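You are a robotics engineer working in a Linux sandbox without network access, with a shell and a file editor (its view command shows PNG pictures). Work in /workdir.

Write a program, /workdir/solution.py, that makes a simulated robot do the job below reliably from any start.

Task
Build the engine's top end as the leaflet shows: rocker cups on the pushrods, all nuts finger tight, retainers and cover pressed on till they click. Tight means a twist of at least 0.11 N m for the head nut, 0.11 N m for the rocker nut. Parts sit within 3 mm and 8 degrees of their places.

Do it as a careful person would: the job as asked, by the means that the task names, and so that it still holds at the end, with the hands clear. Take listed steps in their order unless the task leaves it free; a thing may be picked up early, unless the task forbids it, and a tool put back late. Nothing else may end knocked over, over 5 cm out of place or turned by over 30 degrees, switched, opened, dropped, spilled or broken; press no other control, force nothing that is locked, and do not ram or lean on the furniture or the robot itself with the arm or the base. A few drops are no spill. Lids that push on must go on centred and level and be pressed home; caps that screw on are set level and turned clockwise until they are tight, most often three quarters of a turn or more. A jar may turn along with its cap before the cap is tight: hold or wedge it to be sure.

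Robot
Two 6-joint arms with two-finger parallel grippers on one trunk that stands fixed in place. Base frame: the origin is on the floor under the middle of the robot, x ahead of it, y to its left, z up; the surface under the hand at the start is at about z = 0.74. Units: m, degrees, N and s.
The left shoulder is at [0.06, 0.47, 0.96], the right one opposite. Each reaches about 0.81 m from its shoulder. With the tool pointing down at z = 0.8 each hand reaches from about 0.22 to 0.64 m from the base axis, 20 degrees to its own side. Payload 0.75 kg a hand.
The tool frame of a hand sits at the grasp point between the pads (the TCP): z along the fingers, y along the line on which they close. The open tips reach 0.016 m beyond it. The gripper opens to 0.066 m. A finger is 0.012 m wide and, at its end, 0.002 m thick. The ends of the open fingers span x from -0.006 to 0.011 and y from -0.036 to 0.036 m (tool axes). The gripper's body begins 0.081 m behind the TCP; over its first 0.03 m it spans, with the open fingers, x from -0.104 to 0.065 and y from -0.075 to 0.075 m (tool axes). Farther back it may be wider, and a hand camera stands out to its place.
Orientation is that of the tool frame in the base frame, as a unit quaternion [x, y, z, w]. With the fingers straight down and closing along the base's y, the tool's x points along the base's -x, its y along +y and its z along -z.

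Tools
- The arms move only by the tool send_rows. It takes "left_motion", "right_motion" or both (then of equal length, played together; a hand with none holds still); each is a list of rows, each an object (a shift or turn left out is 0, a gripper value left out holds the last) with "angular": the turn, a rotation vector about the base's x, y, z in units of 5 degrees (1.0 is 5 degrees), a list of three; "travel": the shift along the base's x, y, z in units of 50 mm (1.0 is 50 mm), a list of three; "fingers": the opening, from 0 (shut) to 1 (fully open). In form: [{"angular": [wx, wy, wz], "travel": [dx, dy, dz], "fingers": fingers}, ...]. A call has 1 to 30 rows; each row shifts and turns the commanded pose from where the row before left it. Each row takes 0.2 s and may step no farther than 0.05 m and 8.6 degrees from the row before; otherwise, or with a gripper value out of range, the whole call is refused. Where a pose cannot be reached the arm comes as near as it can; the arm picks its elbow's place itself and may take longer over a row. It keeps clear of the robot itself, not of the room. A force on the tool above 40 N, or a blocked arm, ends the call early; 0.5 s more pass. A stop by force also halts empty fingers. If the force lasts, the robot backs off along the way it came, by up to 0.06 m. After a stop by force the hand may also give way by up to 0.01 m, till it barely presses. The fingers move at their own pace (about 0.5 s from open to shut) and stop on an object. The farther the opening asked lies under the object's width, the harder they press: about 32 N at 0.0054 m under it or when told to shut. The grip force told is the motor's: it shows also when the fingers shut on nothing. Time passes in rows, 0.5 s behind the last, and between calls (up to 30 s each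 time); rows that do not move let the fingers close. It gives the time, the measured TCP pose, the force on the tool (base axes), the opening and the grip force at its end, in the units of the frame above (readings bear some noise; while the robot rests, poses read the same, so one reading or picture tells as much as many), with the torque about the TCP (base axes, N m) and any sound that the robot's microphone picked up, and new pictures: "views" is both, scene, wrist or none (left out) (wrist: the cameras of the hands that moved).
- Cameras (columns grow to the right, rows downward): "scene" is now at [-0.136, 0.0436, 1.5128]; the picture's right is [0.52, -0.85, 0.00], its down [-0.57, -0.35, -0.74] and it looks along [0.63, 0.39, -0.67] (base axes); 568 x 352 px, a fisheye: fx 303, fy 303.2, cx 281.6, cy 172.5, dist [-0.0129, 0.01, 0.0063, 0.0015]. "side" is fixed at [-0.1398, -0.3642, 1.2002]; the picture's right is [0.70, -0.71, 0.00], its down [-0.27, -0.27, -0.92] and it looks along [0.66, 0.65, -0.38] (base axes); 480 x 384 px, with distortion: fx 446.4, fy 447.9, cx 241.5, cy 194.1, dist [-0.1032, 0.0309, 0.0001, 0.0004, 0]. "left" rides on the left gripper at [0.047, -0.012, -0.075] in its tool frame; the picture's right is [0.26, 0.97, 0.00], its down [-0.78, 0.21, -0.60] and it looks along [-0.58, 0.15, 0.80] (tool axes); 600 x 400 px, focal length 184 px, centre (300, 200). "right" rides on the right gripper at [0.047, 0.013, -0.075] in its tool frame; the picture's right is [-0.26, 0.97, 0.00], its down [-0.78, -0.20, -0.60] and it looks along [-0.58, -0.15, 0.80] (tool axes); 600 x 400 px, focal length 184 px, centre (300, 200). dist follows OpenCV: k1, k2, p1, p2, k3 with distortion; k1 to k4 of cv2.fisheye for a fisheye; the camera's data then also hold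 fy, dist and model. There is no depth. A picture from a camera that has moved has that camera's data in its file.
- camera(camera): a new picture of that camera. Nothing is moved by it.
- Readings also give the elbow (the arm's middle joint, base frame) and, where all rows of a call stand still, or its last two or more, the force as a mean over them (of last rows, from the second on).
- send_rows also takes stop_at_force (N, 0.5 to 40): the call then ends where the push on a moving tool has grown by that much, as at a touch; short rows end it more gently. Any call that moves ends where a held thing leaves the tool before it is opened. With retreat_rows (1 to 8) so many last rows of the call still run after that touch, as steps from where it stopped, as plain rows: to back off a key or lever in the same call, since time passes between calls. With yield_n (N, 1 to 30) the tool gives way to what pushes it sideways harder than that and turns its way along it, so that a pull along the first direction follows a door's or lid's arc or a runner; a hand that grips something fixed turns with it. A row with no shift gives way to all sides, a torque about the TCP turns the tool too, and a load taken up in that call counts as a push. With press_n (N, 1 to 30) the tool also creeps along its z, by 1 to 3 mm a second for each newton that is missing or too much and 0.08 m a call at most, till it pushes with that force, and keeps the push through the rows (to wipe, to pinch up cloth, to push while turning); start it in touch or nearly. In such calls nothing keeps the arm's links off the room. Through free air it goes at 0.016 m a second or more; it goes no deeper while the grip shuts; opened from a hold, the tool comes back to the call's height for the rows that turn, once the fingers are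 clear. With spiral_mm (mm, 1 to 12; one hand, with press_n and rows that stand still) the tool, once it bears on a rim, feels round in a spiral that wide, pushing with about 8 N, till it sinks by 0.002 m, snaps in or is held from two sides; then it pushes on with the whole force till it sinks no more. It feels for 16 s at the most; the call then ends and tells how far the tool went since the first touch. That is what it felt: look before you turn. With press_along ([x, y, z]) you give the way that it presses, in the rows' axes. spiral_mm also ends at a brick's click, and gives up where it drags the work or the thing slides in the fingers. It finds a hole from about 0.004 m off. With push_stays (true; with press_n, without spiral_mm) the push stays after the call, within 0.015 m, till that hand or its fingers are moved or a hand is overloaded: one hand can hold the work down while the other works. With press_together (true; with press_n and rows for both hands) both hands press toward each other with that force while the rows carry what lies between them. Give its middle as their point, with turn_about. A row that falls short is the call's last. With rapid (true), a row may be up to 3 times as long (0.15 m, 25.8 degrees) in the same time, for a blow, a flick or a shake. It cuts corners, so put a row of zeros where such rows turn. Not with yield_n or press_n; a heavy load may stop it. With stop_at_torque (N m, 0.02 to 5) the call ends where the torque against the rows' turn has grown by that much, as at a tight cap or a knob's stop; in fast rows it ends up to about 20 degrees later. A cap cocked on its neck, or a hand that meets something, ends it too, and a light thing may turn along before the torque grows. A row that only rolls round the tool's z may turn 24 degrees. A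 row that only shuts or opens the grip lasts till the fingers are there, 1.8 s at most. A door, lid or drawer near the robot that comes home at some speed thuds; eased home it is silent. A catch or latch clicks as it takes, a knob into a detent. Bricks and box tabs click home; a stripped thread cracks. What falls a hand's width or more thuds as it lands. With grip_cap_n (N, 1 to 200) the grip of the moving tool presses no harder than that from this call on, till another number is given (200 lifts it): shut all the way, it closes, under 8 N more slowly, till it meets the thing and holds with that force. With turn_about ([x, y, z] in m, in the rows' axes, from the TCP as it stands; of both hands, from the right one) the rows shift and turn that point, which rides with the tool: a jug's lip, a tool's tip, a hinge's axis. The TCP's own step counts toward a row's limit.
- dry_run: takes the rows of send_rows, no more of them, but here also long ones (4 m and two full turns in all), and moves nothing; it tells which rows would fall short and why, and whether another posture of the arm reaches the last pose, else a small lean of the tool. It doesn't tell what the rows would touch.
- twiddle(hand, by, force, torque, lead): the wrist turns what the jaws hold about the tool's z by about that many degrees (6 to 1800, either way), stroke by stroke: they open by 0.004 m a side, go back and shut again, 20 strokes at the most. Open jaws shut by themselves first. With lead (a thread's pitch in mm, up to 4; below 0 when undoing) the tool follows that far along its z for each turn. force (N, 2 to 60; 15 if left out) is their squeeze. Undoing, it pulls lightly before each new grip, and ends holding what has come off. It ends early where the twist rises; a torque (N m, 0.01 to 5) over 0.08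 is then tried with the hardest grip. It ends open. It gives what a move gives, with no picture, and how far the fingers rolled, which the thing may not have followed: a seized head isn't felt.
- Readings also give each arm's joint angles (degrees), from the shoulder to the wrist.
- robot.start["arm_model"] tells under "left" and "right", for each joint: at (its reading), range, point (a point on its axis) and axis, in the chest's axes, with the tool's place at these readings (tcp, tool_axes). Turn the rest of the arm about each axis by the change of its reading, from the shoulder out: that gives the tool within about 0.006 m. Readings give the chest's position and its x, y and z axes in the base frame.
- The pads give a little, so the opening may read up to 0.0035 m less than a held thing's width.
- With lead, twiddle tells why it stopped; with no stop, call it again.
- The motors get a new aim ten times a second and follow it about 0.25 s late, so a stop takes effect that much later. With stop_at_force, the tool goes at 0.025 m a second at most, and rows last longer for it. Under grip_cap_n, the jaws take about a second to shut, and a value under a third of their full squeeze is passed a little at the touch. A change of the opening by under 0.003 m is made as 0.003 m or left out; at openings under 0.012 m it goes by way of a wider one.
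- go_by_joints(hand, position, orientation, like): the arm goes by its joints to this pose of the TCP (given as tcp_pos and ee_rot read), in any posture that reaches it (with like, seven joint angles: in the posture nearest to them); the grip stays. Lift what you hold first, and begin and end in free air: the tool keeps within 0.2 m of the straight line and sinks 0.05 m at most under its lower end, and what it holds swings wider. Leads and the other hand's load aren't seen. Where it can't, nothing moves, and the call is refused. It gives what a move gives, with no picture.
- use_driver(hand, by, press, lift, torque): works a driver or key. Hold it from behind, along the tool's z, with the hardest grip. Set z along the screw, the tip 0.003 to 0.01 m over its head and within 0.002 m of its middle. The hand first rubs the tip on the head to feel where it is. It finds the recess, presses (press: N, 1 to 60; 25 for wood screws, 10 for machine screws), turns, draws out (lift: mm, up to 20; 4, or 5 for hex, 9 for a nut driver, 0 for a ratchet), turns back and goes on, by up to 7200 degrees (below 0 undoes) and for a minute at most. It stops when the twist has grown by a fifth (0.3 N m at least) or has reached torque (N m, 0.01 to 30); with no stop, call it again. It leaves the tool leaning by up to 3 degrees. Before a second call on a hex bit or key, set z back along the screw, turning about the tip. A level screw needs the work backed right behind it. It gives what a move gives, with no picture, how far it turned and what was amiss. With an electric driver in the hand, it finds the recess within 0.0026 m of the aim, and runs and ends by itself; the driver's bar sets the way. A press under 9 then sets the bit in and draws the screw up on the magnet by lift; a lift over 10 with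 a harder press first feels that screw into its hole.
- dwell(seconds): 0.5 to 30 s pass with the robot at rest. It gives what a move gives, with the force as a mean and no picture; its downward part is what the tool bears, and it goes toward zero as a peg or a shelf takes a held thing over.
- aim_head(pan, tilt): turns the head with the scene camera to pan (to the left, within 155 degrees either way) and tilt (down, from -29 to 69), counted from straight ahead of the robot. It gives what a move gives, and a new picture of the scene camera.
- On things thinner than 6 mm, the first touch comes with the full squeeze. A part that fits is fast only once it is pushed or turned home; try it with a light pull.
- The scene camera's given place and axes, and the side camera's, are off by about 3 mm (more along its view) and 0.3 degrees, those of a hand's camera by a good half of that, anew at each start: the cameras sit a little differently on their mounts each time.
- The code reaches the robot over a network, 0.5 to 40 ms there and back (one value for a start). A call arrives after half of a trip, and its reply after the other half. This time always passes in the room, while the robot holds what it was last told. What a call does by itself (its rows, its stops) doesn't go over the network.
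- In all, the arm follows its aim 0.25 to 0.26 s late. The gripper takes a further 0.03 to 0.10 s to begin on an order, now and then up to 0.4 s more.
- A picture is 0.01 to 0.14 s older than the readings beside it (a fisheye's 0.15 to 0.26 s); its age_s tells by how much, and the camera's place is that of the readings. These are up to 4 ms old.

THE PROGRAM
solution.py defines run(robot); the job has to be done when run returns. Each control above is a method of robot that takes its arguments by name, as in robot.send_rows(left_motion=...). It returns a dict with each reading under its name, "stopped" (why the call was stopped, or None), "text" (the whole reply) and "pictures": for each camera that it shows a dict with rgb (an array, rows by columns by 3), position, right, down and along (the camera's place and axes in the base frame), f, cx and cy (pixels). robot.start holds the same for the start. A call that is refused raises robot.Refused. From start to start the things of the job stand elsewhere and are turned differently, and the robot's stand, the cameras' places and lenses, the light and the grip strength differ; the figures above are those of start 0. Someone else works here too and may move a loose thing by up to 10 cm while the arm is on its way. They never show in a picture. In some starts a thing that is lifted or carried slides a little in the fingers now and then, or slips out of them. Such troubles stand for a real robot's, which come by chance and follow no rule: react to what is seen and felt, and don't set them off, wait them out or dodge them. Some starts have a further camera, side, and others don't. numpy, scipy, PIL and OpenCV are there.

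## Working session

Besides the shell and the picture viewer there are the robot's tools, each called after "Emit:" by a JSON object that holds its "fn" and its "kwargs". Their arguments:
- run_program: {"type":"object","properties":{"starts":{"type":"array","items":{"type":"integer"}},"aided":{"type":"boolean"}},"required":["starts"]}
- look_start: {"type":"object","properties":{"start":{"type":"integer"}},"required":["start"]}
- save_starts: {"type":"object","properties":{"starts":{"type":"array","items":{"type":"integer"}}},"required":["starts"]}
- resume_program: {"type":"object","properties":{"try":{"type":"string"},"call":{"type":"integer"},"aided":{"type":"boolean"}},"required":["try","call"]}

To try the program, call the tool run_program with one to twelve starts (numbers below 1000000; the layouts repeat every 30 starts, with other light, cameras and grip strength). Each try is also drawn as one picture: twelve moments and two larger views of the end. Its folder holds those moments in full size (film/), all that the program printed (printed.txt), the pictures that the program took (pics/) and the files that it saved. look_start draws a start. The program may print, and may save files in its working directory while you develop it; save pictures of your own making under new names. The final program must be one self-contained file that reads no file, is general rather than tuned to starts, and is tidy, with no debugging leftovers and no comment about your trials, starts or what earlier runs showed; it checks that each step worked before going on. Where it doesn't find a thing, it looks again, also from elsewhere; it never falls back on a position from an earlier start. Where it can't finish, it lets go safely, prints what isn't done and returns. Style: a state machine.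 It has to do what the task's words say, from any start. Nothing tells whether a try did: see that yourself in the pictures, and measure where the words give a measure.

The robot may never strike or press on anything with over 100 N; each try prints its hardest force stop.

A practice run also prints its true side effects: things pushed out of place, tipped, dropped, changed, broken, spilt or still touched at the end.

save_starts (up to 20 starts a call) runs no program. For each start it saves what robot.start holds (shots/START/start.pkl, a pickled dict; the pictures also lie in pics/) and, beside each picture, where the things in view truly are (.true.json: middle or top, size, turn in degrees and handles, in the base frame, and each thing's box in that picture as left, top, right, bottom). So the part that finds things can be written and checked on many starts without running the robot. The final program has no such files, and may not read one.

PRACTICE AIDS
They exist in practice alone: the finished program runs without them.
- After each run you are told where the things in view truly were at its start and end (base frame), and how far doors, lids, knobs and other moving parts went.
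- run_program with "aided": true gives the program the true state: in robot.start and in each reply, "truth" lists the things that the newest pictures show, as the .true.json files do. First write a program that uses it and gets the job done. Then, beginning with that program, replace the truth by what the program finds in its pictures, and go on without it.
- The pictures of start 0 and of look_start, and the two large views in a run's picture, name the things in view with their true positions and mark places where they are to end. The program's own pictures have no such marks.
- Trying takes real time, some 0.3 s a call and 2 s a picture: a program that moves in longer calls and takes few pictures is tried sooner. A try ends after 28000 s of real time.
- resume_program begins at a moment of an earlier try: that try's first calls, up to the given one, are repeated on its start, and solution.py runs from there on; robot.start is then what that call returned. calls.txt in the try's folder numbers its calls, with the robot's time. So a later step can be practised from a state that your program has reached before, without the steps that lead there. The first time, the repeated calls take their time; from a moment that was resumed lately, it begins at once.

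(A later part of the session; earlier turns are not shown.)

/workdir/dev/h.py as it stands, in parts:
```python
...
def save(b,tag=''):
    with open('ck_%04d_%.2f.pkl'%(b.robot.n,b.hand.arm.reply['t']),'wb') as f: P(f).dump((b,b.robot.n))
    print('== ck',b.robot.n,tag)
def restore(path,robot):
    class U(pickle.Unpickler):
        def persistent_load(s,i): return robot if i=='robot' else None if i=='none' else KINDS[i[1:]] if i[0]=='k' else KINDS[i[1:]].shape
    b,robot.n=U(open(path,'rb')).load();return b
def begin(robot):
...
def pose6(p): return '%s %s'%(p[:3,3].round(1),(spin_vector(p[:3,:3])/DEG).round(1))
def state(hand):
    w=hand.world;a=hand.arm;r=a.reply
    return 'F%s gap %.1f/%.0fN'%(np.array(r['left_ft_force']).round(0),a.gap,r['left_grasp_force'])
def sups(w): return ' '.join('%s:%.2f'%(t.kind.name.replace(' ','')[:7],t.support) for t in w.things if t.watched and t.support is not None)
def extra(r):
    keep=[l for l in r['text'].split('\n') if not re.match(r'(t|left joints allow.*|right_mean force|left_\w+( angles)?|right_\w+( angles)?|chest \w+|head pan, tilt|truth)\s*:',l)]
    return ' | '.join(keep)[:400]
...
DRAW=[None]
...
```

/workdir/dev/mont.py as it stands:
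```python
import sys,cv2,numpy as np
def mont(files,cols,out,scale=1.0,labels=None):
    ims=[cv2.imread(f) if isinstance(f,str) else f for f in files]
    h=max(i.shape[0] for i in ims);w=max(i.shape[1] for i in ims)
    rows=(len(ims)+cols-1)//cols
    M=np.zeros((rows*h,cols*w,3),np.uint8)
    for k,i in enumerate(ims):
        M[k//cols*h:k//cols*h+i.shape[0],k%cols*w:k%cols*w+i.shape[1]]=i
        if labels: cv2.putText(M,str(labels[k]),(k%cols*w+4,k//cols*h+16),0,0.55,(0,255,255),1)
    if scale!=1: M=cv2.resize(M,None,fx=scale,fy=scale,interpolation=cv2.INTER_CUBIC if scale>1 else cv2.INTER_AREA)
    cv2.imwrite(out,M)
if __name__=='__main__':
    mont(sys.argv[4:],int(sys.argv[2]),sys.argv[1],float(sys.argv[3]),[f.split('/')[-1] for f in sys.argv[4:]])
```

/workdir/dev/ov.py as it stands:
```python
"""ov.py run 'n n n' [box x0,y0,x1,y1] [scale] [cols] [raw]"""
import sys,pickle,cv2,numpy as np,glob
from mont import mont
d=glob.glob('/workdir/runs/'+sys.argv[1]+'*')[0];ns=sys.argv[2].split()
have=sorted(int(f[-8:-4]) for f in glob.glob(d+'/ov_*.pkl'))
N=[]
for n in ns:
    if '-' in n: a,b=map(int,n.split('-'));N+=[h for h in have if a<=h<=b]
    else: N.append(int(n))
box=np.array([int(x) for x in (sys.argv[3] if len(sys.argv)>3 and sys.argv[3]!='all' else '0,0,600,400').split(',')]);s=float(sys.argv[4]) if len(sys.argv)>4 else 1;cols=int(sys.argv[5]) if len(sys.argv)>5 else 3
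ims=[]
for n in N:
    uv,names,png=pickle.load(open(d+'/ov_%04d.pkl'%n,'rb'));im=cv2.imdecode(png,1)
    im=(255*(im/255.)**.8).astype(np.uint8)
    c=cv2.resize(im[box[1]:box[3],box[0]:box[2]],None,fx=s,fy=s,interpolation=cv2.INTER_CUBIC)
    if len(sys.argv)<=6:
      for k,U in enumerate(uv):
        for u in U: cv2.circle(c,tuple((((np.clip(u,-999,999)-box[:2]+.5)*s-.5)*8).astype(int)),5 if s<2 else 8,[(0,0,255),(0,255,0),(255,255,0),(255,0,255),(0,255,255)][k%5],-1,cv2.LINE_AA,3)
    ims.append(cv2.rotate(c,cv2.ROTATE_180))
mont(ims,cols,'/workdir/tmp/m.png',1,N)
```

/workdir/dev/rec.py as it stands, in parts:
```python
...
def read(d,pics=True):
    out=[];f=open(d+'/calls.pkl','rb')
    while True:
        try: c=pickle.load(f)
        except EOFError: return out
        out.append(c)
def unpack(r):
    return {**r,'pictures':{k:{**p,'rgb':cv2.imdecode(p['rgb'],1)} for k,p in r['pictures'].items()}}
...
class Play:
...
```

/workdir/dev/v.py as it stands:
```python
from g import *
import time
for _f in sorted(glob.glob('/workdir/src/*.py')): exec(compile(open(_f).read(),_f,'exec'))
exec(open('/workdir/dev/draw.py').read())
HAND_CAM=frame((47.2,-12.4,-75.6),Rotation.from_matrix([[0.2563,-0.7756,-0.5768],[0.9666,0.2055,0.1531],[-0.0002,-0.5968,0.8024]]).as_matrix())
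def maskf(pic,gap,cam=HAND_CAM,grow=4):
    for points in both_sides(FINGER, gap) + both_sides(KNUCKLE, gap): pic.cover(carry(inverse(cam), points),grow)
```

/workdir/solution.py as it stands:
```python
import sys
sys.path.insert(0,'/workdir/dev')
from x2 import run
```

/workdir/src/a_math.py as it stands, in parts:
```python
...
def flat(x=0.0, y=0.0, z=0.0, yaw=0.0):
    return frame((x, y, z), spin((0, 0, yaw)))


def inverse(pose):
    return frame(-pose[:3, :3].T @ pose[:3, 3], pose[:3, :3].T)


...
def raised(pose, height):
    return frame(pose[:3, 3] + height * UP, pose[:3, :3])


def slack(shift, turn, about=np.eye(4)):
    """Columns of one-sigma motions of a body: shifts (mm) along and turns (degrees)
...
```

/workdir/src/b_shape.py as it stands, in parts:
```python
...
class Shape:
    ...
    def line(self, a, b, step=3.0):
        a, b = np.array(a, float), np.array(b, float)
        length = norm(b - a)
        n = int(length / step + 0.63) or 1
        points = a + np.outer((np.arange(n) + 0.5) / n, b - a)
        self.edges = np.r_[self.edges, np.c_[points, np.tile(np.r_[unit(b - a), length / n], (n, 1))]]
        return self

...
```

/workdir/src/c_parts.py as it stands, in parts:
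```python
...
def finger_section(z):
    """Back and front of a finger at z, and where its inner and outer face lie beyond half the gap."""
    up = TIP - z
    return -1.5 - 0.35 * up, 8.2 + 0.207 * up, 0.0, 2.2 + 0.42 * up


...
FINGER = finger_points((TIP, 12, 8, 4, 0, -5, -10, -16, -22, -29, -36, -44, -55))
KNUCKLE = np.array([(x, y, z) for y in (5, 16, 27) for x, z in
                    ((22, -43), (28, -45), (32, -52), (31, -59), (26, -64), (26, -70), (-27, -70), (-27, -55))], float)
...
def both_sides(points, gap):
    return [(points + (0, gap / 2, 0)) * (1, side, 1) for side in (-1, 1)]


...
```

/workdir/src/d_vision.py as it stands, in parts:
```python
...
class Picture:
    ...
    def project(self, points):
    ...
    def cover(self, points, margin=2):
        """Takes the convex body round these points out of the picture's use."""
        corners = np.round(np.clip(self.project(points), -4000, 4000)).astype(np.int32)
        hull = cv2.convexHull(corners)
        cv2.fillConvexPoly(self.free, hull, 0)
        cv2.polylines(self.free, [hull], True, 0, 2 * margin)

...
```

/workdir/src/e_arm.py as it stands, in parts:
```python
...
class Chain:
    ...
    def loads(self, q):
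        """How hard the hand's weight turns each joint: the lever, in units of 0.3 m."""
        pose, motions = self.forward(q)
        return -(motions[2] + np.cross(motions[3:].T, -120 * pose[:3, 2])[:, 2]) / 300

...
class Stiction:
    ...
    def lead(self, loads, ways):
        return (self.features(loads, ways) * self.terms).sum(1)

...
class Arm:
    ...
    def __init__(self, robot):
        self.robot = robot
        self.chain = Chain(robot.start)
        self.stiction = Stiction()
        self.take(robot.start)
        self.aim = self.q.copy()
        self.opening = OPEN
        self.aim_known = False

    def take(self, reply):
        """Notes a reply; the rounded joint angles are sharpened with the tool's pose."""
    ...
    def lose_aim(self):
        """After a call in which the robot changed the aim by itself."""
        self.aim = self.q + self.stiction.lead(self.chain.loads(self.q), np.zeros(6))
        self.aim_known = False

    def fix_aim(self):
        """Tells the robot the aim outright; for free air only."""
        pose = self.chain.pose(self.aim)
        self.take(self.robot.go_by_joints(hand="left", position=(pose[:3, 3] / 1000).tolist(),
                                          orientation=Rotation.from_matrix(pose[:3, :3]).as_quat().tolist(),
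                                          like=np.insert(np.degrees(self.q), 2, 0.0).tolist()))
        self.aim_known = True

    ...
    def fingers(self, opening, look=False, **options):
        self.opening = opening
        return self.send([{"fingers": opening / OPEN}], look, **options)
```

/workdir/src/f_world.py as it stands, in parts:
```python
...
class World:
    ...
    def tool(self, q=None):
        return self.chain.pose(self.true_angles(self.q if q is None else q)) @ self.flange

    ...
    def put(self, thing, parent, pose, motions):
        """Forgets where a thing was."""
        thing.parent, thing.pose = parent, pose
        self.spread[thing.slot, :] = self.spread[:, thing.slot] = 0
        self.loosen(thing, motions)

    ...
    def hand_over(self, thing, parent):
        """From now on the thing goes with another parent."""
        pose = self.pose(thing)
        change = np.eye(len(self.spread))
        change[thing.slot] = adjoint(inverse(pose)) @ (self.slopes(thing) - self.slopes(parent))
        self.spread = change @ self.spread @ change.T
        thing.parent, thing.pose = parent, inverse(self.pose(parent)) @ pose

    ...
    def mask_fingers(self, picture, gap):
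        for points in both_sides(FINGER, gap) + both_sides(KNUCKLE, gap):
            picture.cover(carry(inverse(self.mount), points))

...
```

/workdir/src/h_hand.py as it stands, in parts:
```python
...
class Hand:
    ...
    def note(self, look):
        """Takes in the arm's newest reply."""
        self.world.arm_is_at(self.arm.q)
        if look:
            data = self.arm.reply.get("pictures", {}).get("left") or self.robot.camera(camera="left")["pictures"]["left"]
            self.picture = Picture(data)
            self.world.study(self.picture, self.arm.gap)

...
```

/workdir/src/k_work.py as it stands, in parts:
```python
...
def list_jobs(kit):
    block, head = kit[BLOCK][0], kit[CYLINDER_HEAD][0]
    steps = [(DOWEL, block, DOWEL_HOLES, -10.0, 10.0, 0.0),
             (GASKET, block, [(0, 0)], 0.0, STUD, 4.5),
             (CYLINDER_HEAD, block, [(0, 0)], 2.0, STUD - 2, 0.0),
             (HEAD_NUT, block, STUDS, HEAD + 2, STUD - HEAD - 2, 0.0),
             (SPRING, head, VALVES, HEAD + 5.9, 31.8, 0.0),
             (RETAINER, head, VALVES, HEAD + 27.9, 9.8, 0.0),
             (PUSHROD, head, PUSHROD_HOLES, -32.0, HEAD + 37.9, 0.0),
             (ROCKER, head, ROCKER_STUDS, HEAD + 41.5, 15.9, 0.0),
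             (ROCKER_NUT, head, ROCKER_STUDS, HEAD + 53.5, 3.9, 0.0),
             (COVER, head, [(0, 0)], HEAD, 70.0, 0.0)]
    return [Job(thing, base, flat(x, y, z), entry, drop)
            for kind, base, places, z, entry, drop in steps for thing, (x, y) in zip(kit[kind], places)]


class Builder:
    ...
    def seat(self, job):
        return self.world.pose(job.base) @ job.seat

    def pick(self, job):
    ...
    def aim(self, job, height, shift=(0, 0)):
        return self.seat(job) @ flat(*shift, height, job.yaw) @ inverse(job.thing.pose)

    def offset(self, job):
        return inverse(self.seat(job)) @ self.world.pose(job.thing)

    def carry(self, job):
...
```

View /workdir/tmp/m.png

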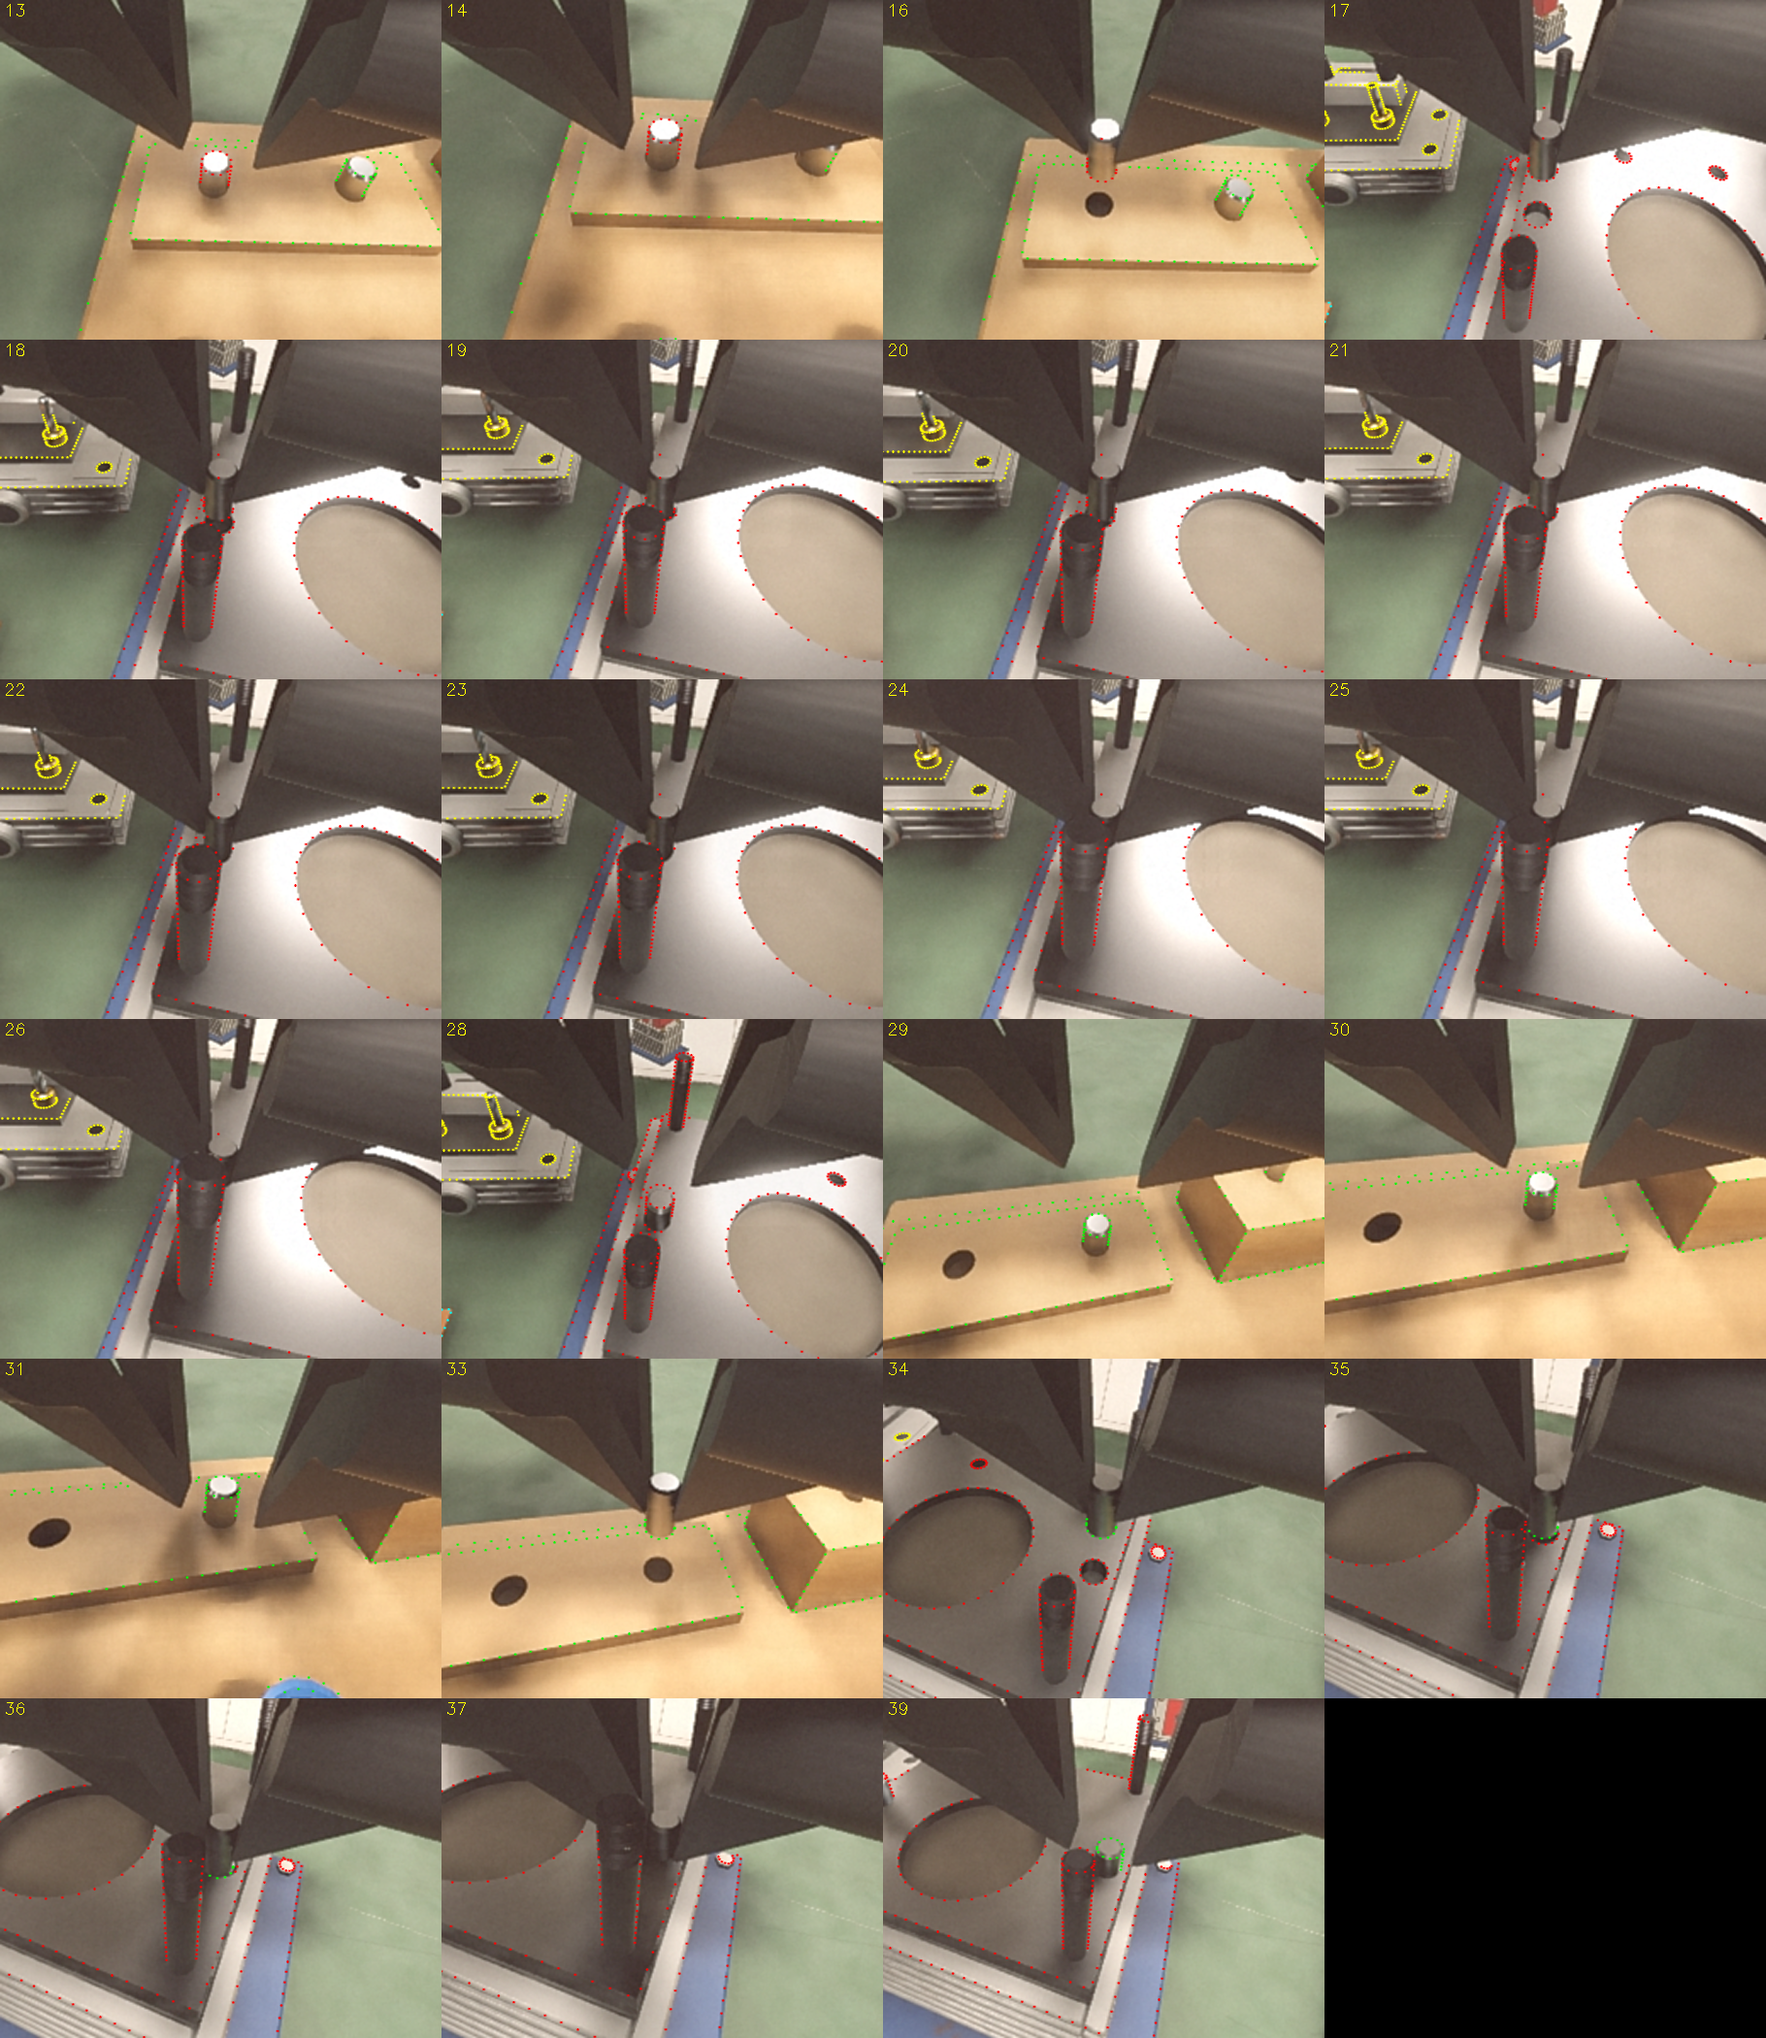

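```bash
cd /workdir/dev; python3 - <<'E'
from h import *
c=read('../runs/008_start0')
for i in range(35,41):
    n,k,r=c[i];print(i,n,r['left_joint angles'],r['left_tcp_pos'],r['left_ft_force'],r['left_ft_torque'],r['stopped'])
    if 'left_motion' in k: print('    sum',np.sum([x.get('travel',[0,0,0]) for x in k['left_motion']],0)*50,np.sum([x.get('angular',[0,0,0]) for x in k['left_motion']],0)*5)
    else: print(k)
b=restore(glob.glob('../runs/008_start0/ck_0040*')[0],Play('../runs/008_start0'))
print(b.hand.arm.stiction.terms/DEG, b.world.errors.reshape(3,6)/DEG, pose6(b.world.mount),pose6(b.world.flange))
ims=[]
for i in (16,33,13,29,28,8):
    pic=Picture(unpack(c[i][2])['pictures']['left']);gap=c[i][2]['left_finger_gap']*1000
    im=(255*(pic.rgb[:,:,::-1]/255.)**.55).astype(np.uint8);im=cv2.resize(im,None,fx=1.6,fy=1.6,interpolation=cv2.INTER_CUBIC)
    for pts in both_sides(FINGER,gap)+both_sides(KNUCKLE,gap):
        for u in pic.project(carry(inverse(b.world.mount),pts)): cv2.circle(im,tuple(((u+.5)*1.6).astype(int)),1,(0,0,255),-1)
    ims.append(cv2.rotate(im,cv2.ROTATE_180))
mont(ims,2,'../tmp/m.png')
E
```

```text
35 send_rows [31.4, 15.4, 0.0, 114.5, -20.4, 35.5, 49.5] [0.4418, 0.2845, 0.8535] [0.1, 0.0, 1.6] [0.06, 0.08, 0.03] None
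    sum [ -4.13  -0.11 -33.14] [ 1.23  2.09 -0.22]
36 send_rows [31.4, 16.0, 0.0, 114.4, -20.9, 35.4, 49.9] [0.4421, 0.2851, 0.8497] [-3.1, 1.9, 2.8] [0.08, 0.11, 0.02] None
    sum [ 3.66 -1.62 -1.85] [0.08 0.02 0.24]
37 send_rows [31.5, 17.1, 0.0, 115.3, -22.6, 32.5, 50.7] [0.4434, 0.2837, 0.8403] [6.1, 1.1, 9.0] [0.09, 0.06, 0.03] None
    sum [0 0 0] [0 0 0]
38 send_rows [31.5, 17.0, 0.0, 115.3, -22.4, 32.5, 50.6] [0.4432, 0.2834, 0.8404] [1.4, -0.2, -0.2] [0.04, 0.01, -0.01] None
    sum [0 0 0] [0 0 0]
39 send_rows [32.1, 13.5, 0.0, 114.8, -18.8, 38.2, 47.4] [0.4325, 0.2835, 0.8632] [0.4, 1.1, -1.8] [-0.07, -0.08, -0.03] None
    sum [ 1.52 -0.57 40.07] [-0.57 -1.01  0.13]
40 go_by_joints [31.7, 13.2, 0.0, 114.1, -19.8, 37.7, 47.3] [0.4399, 0.2838, 0.8698] [-0.1, -0.5, -1.0] [0.05, 0.12, 0.08] None
{'hand': 'left', 'position': [0.44854637462721497, 0.2802526096193423, 0.8902950903944945], 'orientation': [-0.016599270940319898, 0.9795243687863736, -0.0021024659320111883, 0.20062914742108337], 'like': [32.07337166124677, 13.489635418347126, 0.0, 114.74300240191313, -18.821306745414937, 38.17079771186913, 47.38819275994866]}
[[ 0.05  0.    0.09  0.  ]
 [ 0.32 -1.14  0.47  0.5 ]
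 [-0.31  0.14  0.39 -0.08]
 [-0.09 -0.13  0.01  0.04]
 [-0.25 -0.23  0.28  0.11]
 [-0.03 -0.    0.14 -0.  ]] [[ 0.26 -0.05  0.43  1.37 -0.17 -0.21]
 [ 0.   -0.07 -0.11  0.04 -0.1   0.  ]
 [-0.01 -0.06 -0.02  0.05  0.   -0.12]] [ 45.5 -11.2 -73.7] [-31.3 -24.   72.3] [ 0.  -0.1 -0.6] [-0.1  0.1 -0. ]
```

View /workdir/tmp/m.png

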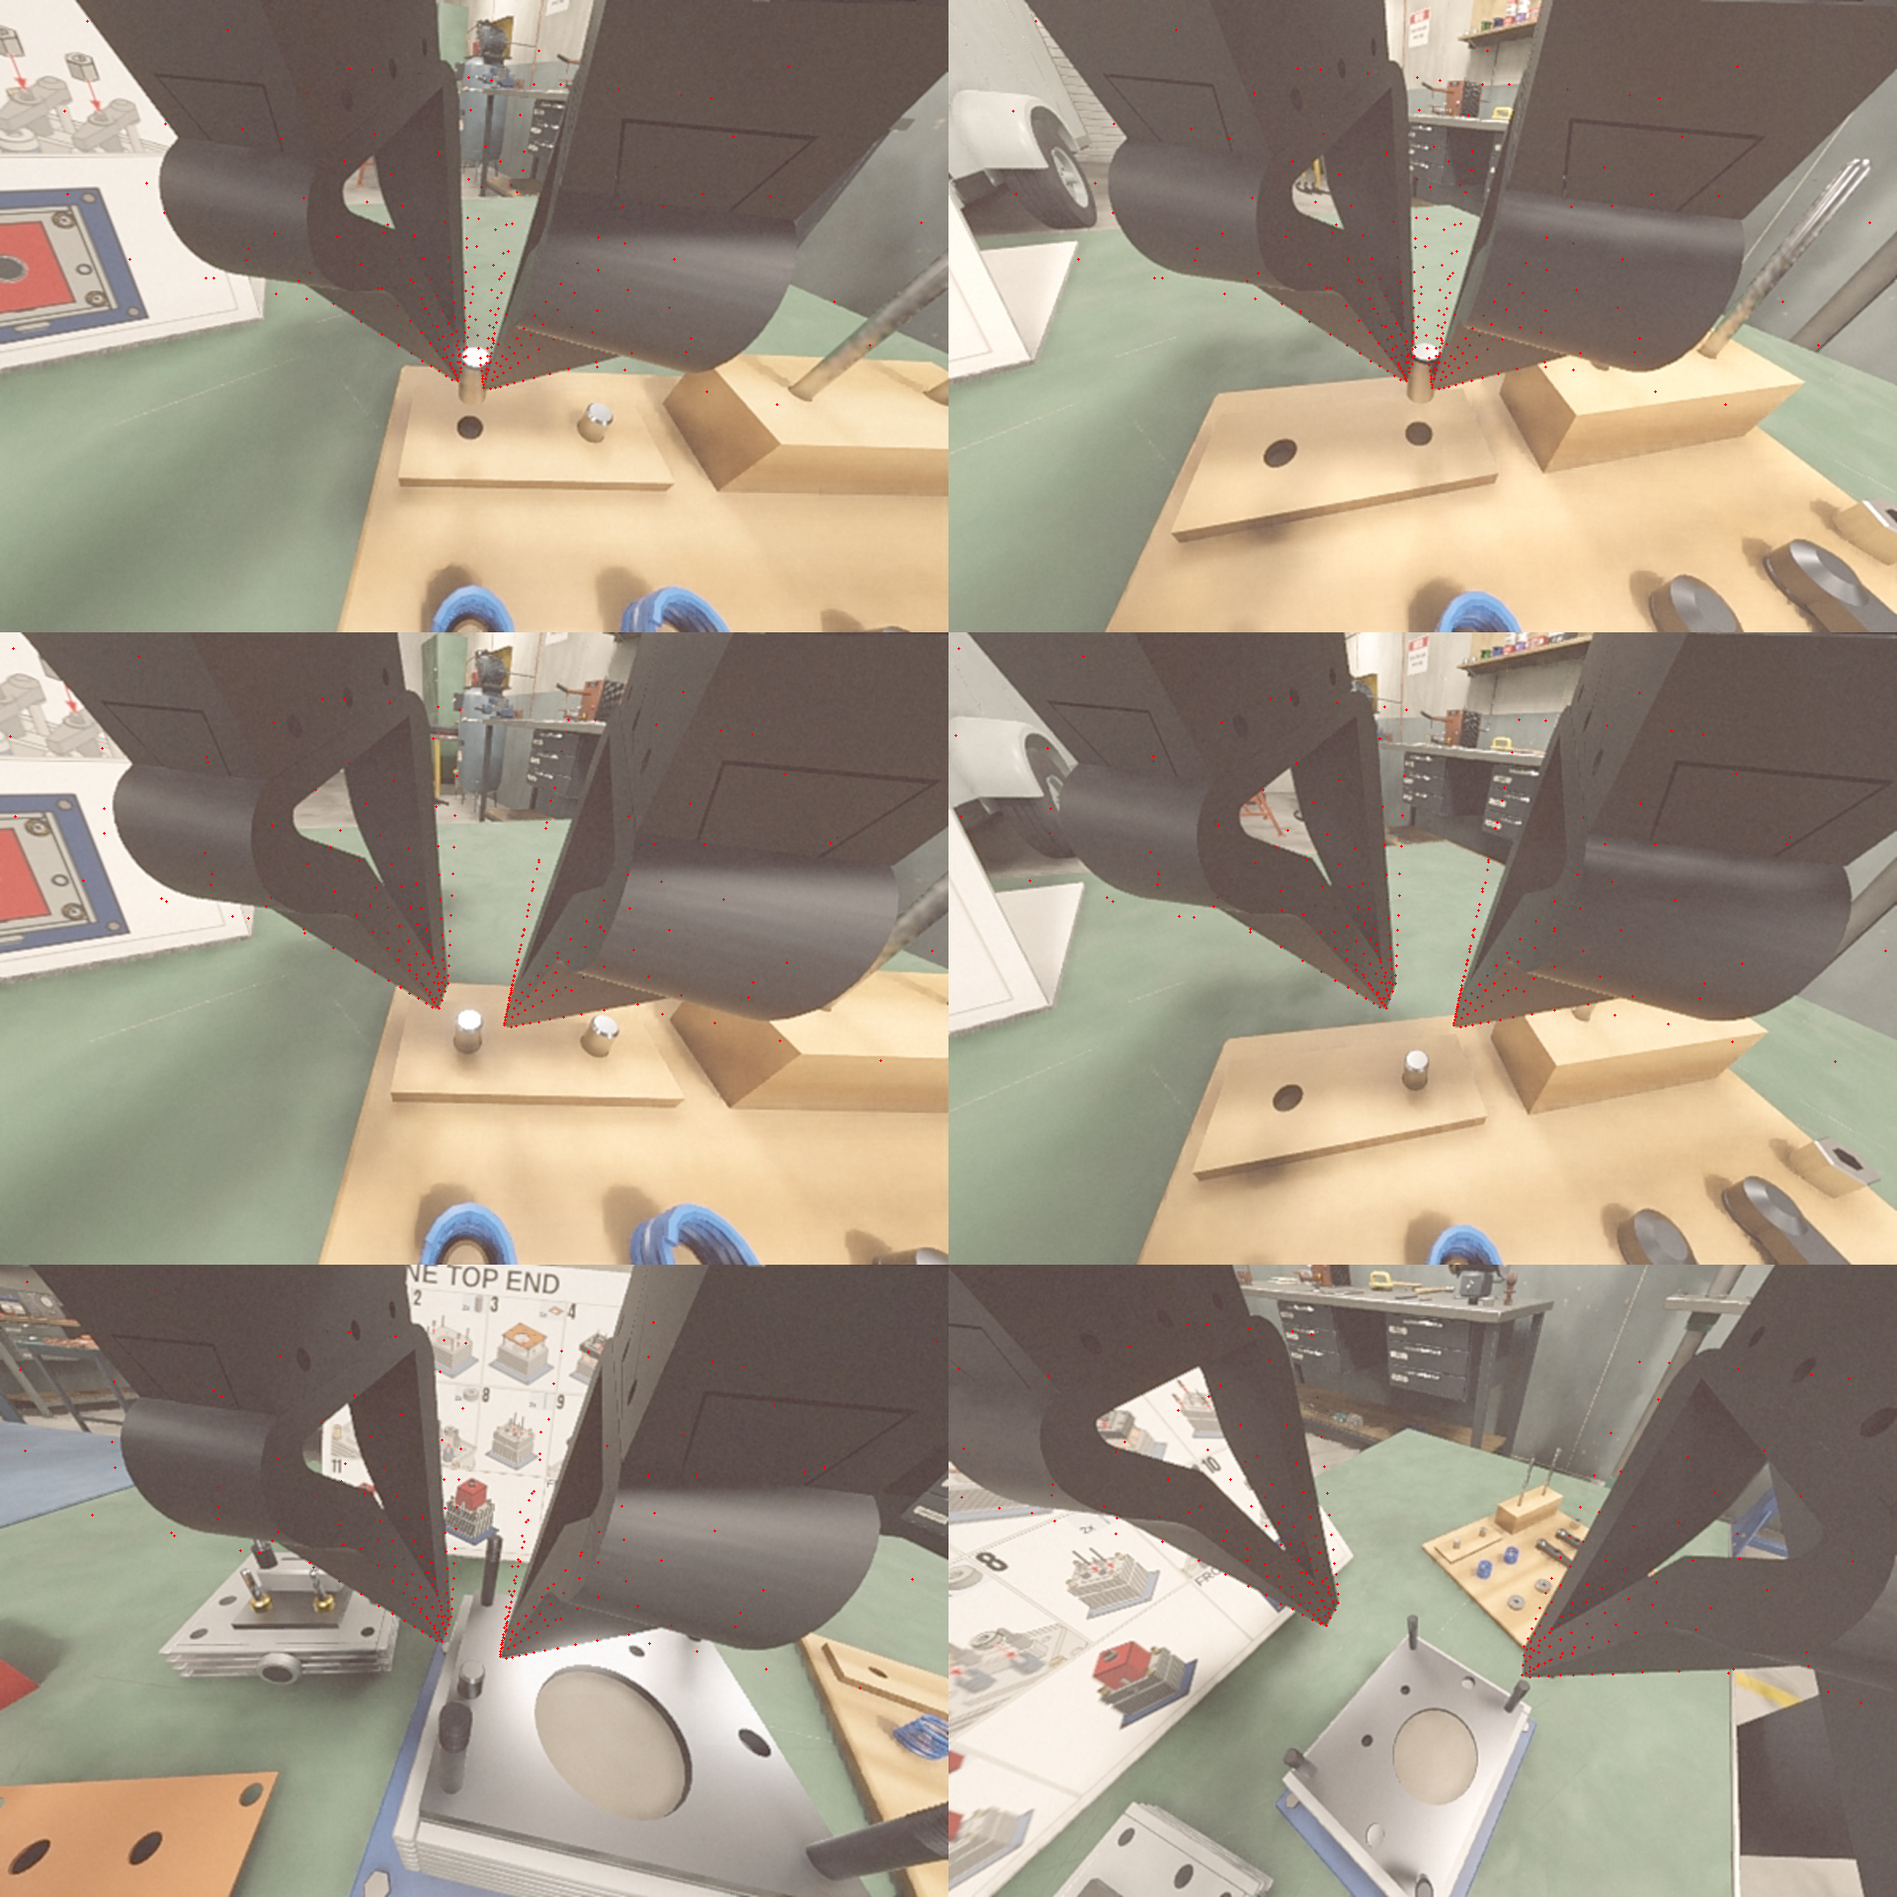

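```bash
cd /workdir; python3 - <<'E'
p='src/c_parts.py';s=open(p).read()
s=s.replace("return -1.5 - 0.35 * up, 8.2 + 0.207 * up, 0.0, 2.2 + 0.42 * up","return -1.5 - 0.35 * up, 8.2 + 0.207 * up, 0.094 * up, 2.2 + 0.42 * up")
s=s.replace("KNUCKLE = np.array([(x, y, z) for y in (5, 16, 27)","KNUCKLE = np.array([(x, y, z) for y in (7, 17, 27)")
open(p,'w').write(s)
p='src/f_world.py';s=open(p).read()
s=s.replace("picture.cover(carry(inverse(self.mount), points))","picture.cover(carry(inverse(self.mount), points), 1)")
open(p,'w').write(s)
p='src/e_arm.py';s=open(p).read()
s=s.replace("self.aim = self.q + self.stiction.lead(self.chain.loads(self.q), np.zeros(6))\n        self.aim_known = False","self.aim = self.q.copy()\n        self.aim_known = False")
open(p,'w').write(s)
p='src/k_work.py';s=open(p).read()
s=s.replace("-10.0, 10.0, 0.0","-8.0, 8.0, 0.0")
open(p,'w').write(s)
E
cat > dev/x3.py <<'E'
from h import *
def off(b,job,tag=''): o=b.offset(job);print('   OFF',tag,pose6(o));return o[:3,3]
def special(b,name,look=True,**k):
    arm=b.hand.arm;arm.take(getattr(b.robot,name)(**k));arm.lose_aim();b.hand.note(look);print(' ',b.robot.n,'t%.0f'%arm.reply['t'],name,state(b.hand),arm.reply['left_ft_torque'],arm.reply['stopped'],sups(b.world),extra(arm.reply))
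def insert(b,job,goal=None):
    hand=b.hand;goal=job.drop if goal is None else goal
    o=off(b,job)
    for h in (4.5,3.5,2.5):
        if norm(o[:2])<0.6 and h<4: break
        hand.line(b.aim(job,job.entry+h),3,look=True);o=off(b,job,h)
    h=job.entry
    while h>goal:
        h=max(goal-1,h-(4 if h==job.entry else 9))
        hand.line(b.aim(job,h),3,look=True,free=False);o=off(b,job,h)
        if o[2]>max(h,goal)+2:
            special(b,'send_rows',left_motion=[{}]*5,press_n=8,spiral_mm=3,press_along=[0,0,-1],views='wrist');o=off(b,job,'spiral');h=min(h,o[2])
def release(b,job):
    hand=b.hand;w=b.world;arm=hand.arm
    hand.fingers(job.kind.width+10,look=False)
    w.hand_over(job.thing,job.base);w.put(job.thing,job.base,job.seat@flat(yaw=job.yaw),slack(1,1))
    hand.line(raised(w.tool(),30),look=True);off(b,job,'after')
    if not arm.aim_known: arm.fix_aim();hand.note(False)
def run(robot):
    b=begin(robot);DRAW[0]=b.robot;hand=b.hand;w=b.world;arm=hand.arm
    b.jobs=list_jobs(b.kit)
    for j in b.jobs[:2]: j.thing.watched=False;w.put(j.thing,j.base,j.seat,slack(.1,.1))
    for job in b.jobs[2:4]:
        b.pick(job);print('grip',b.grip.yaw/DEG,b.grip.tilt/DEG);save(b,'picked');b.carry(job);save(b,'carried')
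        insert(b,job);release(b,job);save(b,'done')
E
sed -i 's/x2/x3/' solution.py
```

```text
(no output)
```

Emit:
{"fn": "resume_program", "kwargs": {"try": "008_start0", "call": 40}}

```text
start 0: the program crashed; ended at 173 s after 22 calls; force stops 0; side effects: wj head is still touched; wj head does not stay where it was left; picture: runs/009_start0/film.png
truly, at the start (base frame, m): locating dowel middle [0.566, 0.089, 0.76], turned -111.0 degrees; locating dowel middle [0.548, 0.042, 0.76], turned -111.0 degrees; copper head gasket middle [0.355, 0.532, 0.755], turned -76.0 degrees; cylinder head middle [0.53, 0.536, 0.784], turned -76.0 degrees; valve spring middle [0.51, 0.11, 0.761], turned -111.0 degrees; engine pushrod middle [0.522, -0.023, 0.805], turned -111.0 degrees; rocker arm middle [0.444, 0.018, 0.757], turned -111.0 degrees; valve spring middle [0.492, 0.064, 0.761], turned -111.0 degrees; engine pushrod middle [0.503, -0.075, 0.805], turned -111.0 degrees; rocker arm middle [0.427, -0.024, 0.757], turned -111.0 degrees; head nut middle [0.398, 0.153, 0.761], turned -111.0 degrees; head nut middle [0.377, 0.099, 0.761], turned -111.0 degrees; head nut middle [0.356, 0.045, 0.761], turned -111.0 degrees; head nut middle [0.335, -0.009, 0.761], turned -111.0 degrees; spring retainer middle [0.454, 0.132, 0.754], turned -111.0 degrees; rocker nut middle [0.439, -0.074, 0.757], turned -111.0 degrees
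truly, at the end (base frame, m): locating dowel middle [0.445, 0.394, 0.824], turned -80.0 degrees; locating dowel middle [0.445, 0.286, 0.824], turned -56.0 degrees; copper head gasket middle [0.456, 0.339, 0.823], turned -90.0 degrees; cylinder head middle [0.514, 0.533, 0.814], turned -76.0 degrees; valve spring middle [0.509, 0.111, 0.761], turned -111.0 degrees; engine pushrod middle [0.522, -0.023, 0.805], turned -111.0 degrees; rocker arm middle [0.443, 0.018, 0.757], turned -111.0 degrees; valve spring middle [0.491, 0.064, 0.761], turned -111.0 degrees; engine pushrod middle [0.503, -0.074, 0.805], turned -111.0 degrees; rocker arm middle [0.427, -0.024, 0.757], turned -111.0 degrees; head nut middle [0.397, 0.153, 0.761], turned -111.0 degrees; head nut middle [0.376, 0.099, 0.761], turned -111.0 degrees; head nut middle [0.356, 0.045, 0.761], turned -111.0 degrees; head nut middle [0.335, -0.009, 0.761], turned -111.0 degrees; spring retainer middle [0.453, 0.132, 0.754], turned -111.0 degrees; rocker nut middle [0.439, -0.073, 0.757], turned -111.0 degrees
1 t148 line err [-0.4 -1.  -0.5] [-0.3 -0.1 -0.1] F[ 1. -0.  1.] gap 38.9/12N block:0.43 tray:0.58 gasket:0.80 held [  2.6 -32.3  11.8] [  0.6 179.6   0.7] 
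   OFF 27.700000000000003 [ 0.9 -0.3 27.1] [ 0.1 -0.3 -0.1]
  52 t149 line err [-0.6  0.1  0.4] [-0.3 -0.3 -0.1] F[ 1. -0.  0.] gap 38.9/12N block:0.47 tray:0.59 gasket:0.79 held [  2.6 -32.3  11.8] [  0.6 179.6   0.7] 
   OFF 18.700000000000003 [-0.2 -0.4 18.9] [ 0.4 -0.3 -0.1]
  53 t151 line err [ 1.3 -0.9 -0.2] [-0.3 -0.4 -0.3] F[-2.  1.  0.] gap 38.9/12N block:0.49 tray:0.58 gasket:0.85 held [  2.6 -32.3  11.8] [  0.6 179.6   0.7] 
   OFF 9.700000000000003 [0.6 1.4 9.3] [ 0.4 -0.3 -0.3]
  54 t153 line err [ 1.3 -0.8  1.2] [-0.2  0.  -0.3] F[-4.  2.  2.] gap 38.9/12N block:0.54 tray:0.58 gasket:0.88 held [  2.6 -32.3  11.8] [  0.6 179.6   0.7] 
   OFF 3.5 [0.6 1.3 4.7] [-0.  -0.2 -0.3]
  55 t155 fingers  F[ 1.  0. -0.] gap 49.7/0N   left_mean force: [0.12, -0.07, 1.17]
  56 t157 line err [-1.6  0.1  1.2] [-0.2 -0.4 -0. ] F[-0. -0. -2.] gap 49.7/0N block:0.58 tray:0.59 gasket:0.80  
   OFF after [0.9 1.  0.6] [-0.9 -0.2 -0.2]
== ck 56 done
  57 t162 travel err [ 1.  -0.   1.7] [ 0.1 -0.5 -0.4] F[ 1. -0.  1.] gap 25.6/0N head:0.77  
  58 t163 line err [ 1.9 -0.  -0.2] [ 0.1  0.  -0.4] F[ 1. -1.  2.] gap 25.6/0N head:0.73  
  59 t167 line err [0.1 0.  1. ] [ 0.1 -0.  -0.4] F[1. 1. 1.] gap 25.6/0N head:0.65  
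  60 t168 fingers  F[ 2. -1.  7.] gap 15.8/32N   left_mean force: [1.66, -0.13, 4.17]
  61 t171 line err [-10.4  -1.3 -25.9] [-0.4  3.2  0.1] F[  2.   0. -14.] gap 15.8/32N head:0.65 held [ 1.2  0.4 56. ] [  0.3 179.6  -0.6] 
grip 0.0 0.0
== ck 61 picked
Traceback (most recent call last):
  File "/workdir/dev/x3.py", line 28, in run
    b.pick(job);print('grip',b.grip.yaw/DEG,b.grip.tilt/DEG);save(b,'picked');b.carry(job);save(b,'carried')
                                                                              ~~~~~~~^^^^^
  File "/workdir/src/k_work.py", line 101, in carry
    hand.travel(self.aim(job, job.entry + 22))
    ~~~~~~~~~~~^^^^^^^^^^^^^^^^^^^^^^^^^^^^^^^
  File "/workdir/dev/h.py", line 44, in g
    r=f(s,*a,**k);w=s.world
  File "/workdir/src/h_hand.py", line 130, in travel
    raise Trouble("the arm was stopped on its way")
v.Trouble: the arm was stopped on its way
```

```bash
cd /workdir; cut -c1-220 runs/009_start0/printed.txt | head -24; cat runs/009_start0/calls.txt | tail -3; python3 dev/ov.py 009 "41-62" all 0.9 4; cd dev; python3 - <<'E'
from h import *
c=read('../runs/009_start0')
for n,k,r in c[-3:]:
    print(n,r['text'])
    print('    sum',np.sum([x.get('travel',[0,0,0]) for x in k['left_motion']],0)*50,np.sum([x.get('angular',[0,0,0]) for x in k['left_motion']],0)*5,len(k['left_motion']))
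E
```

```text
resumed /workdir/runs/008_start0/ck_0040_120.00.pkl
  42 t128 travel err [-1.3 -0.5 -0.7] [0.3 0.  0. ] F[1. 0. 1.] gap 48.6/0N block:0.71 tray:0.45 gasket:0.93 head:0.82  
  43 t130 line err [ 0.6 -0.6  0.1] [ 0.4 -0.  -0.6] F[-3. -1.  2.] gap 48.6/0N block:0.67 tray:0.43 gasket:0.87 head:0.79  
  44 t132 line err [ 0.5  0.2 -0.4] [ 0.4  0.1 -0.6] F[0. 0. 1.] gap 48.6/0N block:0.73 tray:0.46 gasket:0.86 head:0.71  
  45 t134 fingers  F[ 0. -1.  4.] gap 38.9/13N   left_mean force: [0.15, 0.11, 2.35]
  46 t136 line err [-0.5  0.4 -2.8] [0.2 0.1 0.1] F[-1.  1. -4.] gap 38.9/12N block:0.68 tray:0.42 gasket:0.85 head:0.83 held [  2.6 -32.3  11.7] [  0.6 179.6   0.5] 
grip 0.0 0.0
== ck 46 picked
  47 t141 travel err [-1.1  0.3 -0.8] [ 0.1  0.4 -0. ] F[-4.  1. -2.] gap 38.9/12N block:0.58 tray:0.62 gasket:0.74 held [  2.6 -32.3  11.7] [  0.6 179.6   0.5] 
  48 t143 line err [ 0.9 -0.6  0.4] [-0.   0.1 -0.1] F[1. 0. 0.] gap 38.9/12N block:0.68 tray:0.59 gasket:0.77 held [  2.6 -32.3  11.7] [  0.6 179.6   0.6] 
== ck 48 carried
   OFF  [ 0.5  0.9 47.1] [-0.1 -0.  -0.1]
  49 t144 line err [-0.1 -0.3 -1.8] [ 0.1  0.6 -0.1] F[-0. -1. -0.] gap 38.9/12N tray:0.59 gasket:0.79 held [  2.6 -32.3  11.7] [  0.6 179.6   0.6] 
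   OFF 4.5 [ 0.3 -0.1 43.7] [-0.6  0.1 -0.1]
  50 t146 line err [-0.2 -1.3 -0.9] [-0.3 -0.  -0.1] F[ 0. -0.  0.] gap 38.9/12N block:0.56 tray:0.59 gasket:0.78 held [  2.6 -32.3  11.8] [  0.6 179.6   0.7] 
   OFF 36.7 [ 1.2 -0.2 35.7] [ 0.  -0.3 -0.1]
  51 t148 line err [-0.4 -1.  -0.5] [-0.3 -0.1 -0.1] F[ 1. -0.  1.] gap 38.9/12N block:0.43 tray:0.58 gasket:0.80 held [  2.6 -32.3  11.8] [  0.6 179.6   0.7] 
   OFF 27.700000000000003 [ 0.9 -0.3 27.1] [ 0.1 -0.3 -0.1]
  52 t149 line err [-0.6  0.1  0.4] [-0.3 -0.3 -0.1] F[ 1. -0.  0.] gap 38.9/12N block:0.47 tray:0.59 gasket:0.79 held [  2.6 -32.3  11.8] [  0.6 179.6   0.7] 
   OFF 18.700000000000003 [-0.2 -0.4 18.9] [ 0.4 -0.3 -0.1]
  53 t151 line err [ 1.3 -0.9 -0.2] [-0.3 -0.4 -0.3] F[-2.  1.  0.] gap 38.9/12N block:0.49 tray:0.58 gasket:0.85 held [  2.6 -32.3  11.8] [  0.6 179.6   0.7] 
   OFF 9.700000000000003 [0.6 1.4 9.3] [ 0.4 -0.3 -0.3]
  54 t153 line err [ 1.3 -0.8  1.2] [-0.2  0.  -0.3] F[-4.  2.  2.] gap 38.9/12N block:0.54 tray:0.58 gasket:0.88 held [  2.6 -32.3  11.8] [  0.6 179.6   0.7] 
   OFF 3.5 [0.6 1.3 4.7] [-0.  -0.2 -0.3]
60 168.4 s send_rows
61 170.8 s send_rows
62 172.9 s send_rows
send_rows t: 168.4
left_tcp_pos: [0.5347, 0.5353, 0.7945]
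left_ee_rot: [0.622, 0.783, 0.007, -0.006]
left_ft_force: [2.0, -0.7, 7.2]
left_mean force: [1.66, -0.13, 4.17]
left_ft_torque: [-0.07, 0.24, 0.02]
left_finger_gap: 0.0158
left_grasp_force: 32.5
left_joint angles: [-7.4, 37.5, 0.0, 86.5, -1.2, 55.9, -83.6]
left_elbow: [0.2882, 0.5001, 1.1617]
right_tcp_pos: [0.2996, -0.3998, 1.0679]
right_ee_rot: [0.0, 1.0, 0.003, -0.001]
right_ft_force: [0.3, 0.7, 0.3]
right_mean force: [0.3, -0.05, 0.01]
right_ft_torque: [-0.04, 0.03, 0.01]
right_finger_gap: 0.0659
right_grasp_force: 0.0
right_joint angles: [16.1, -20.7, 0.0, 109.5, 0.3, 91.3, 16.1]
right_elbow: [0.012, -0.484, 1.262]
left joints allow a turn about the tool's z of: [90.0, -260.0]
chest position: [-0.0001, -0.0002, 0.96]
chest axes: [[1.0, 0.0, 0.0001], [0.0, 1.0, 0.0001], [-0.0001, -0.0001, 1.0]]
head pan, tilt: [28.0, 48.0]
    sum [0 0 0] [0 0 0] 1
send_rows t: 170.8
left_tcp_pos: [0.5251, 0.5342, 0.7985]
left_ee_rot: [0.621, 0.784, -0.013, -0.026]
left_ft_force: [1.5, 0.5, -13.8]
left_ft_torque: [-0.05, -0.16, -0.01]
left_finger_gap: 0.0158
left_grasp_force: 31.9
left_joint angles: [-7.4, 37.3, 0.0, 85.9, -1.3, 59.9, -83.5]
left_elbow: [0.2871, 0.5, 1.162]
right_tcp_pos: [0.2996, -0.3998, 1.0679]
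right_ee_rot: [0.0, 1.0, 0.003, -0.001]
right_ft_force: [-0.3, -0.2, 0.2]
right_ft_torque: [0.0, 0.01, -0.02]
right_finger_gap: 0.0659
right_grasp_force: 0.0
right_joint angles: [16.1, -20.7, 0.0, 109.5, 0.3, 91.3, 16.1]
right_elbow: [0.012, -0.484, 1.262]
left joints allow a turn about the tool's z of: [90.0, -260.0]
chest position: [0.0001, 0.0, 0.96]
chest axes: [[1.0, 0.0, -0.0002], [0.0, 1.0, -0.0002], [0.0002, 0.0002, 1.0]]
head pan, tilt: [28.0, 48.0]
    sum [ 8.19  0.76 55.09] [ 0.52 -2.66  0.05] 9
send_rows t: 172.9
left_tcp_pos: [0.5192, 0.5324, 0.8238]
left_ee_rot: [0.618, 0.782, -0.047, -0.06]
left_ft_force: [0.5, 0.3, -8.5]
left_ft_torque: [-0.04, 0.02, -0.02]
left_finger_gap: 0.0158
left_grasp_force: 32.0
left_joint angles: [-7.3, 37.2, 0.0, 80.9, -1.2, 70.5, -83.5]
left_elbow: [0.287, 0.4989, 1.163]
right_tcp_pos: [0.2996, -0.3998, 1.0679]
right_ee_rot: [0.0, 1.0, 0.003, -0.001]
right_ft_force: [-0.8, -0.1, -0.4]
right_ft_torque: [0.02, 0.0, 0.04]
right_finger_gap: 0.0659
right_grasp_force: 0.1
right_joint angles: [16.1, -20.7, 0.0, 109.5, 0.3, 91.3, 16.1]
right_elbow: [0.012, -0.484, 1.262]
left joints allow a turn about the tool's z of: [90.0, -250.0]
chest position: [0.0001, 0.0001, 0.96]
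chest axes: [[1.0, 0.0, -0.0002], [0.0, 1.0, -0.0002], [0.0002, 0.0002, 1.0]]
head pan, tilt: [28.0, 48.0]
stops so far: 1
stopped in row 7 (left hand): the arm was blocked; the commanded pose is now the measured one
    sum [ -87.72 -198.8   115.7 ] [ -0.93  -0.51 -13.78] 20
```

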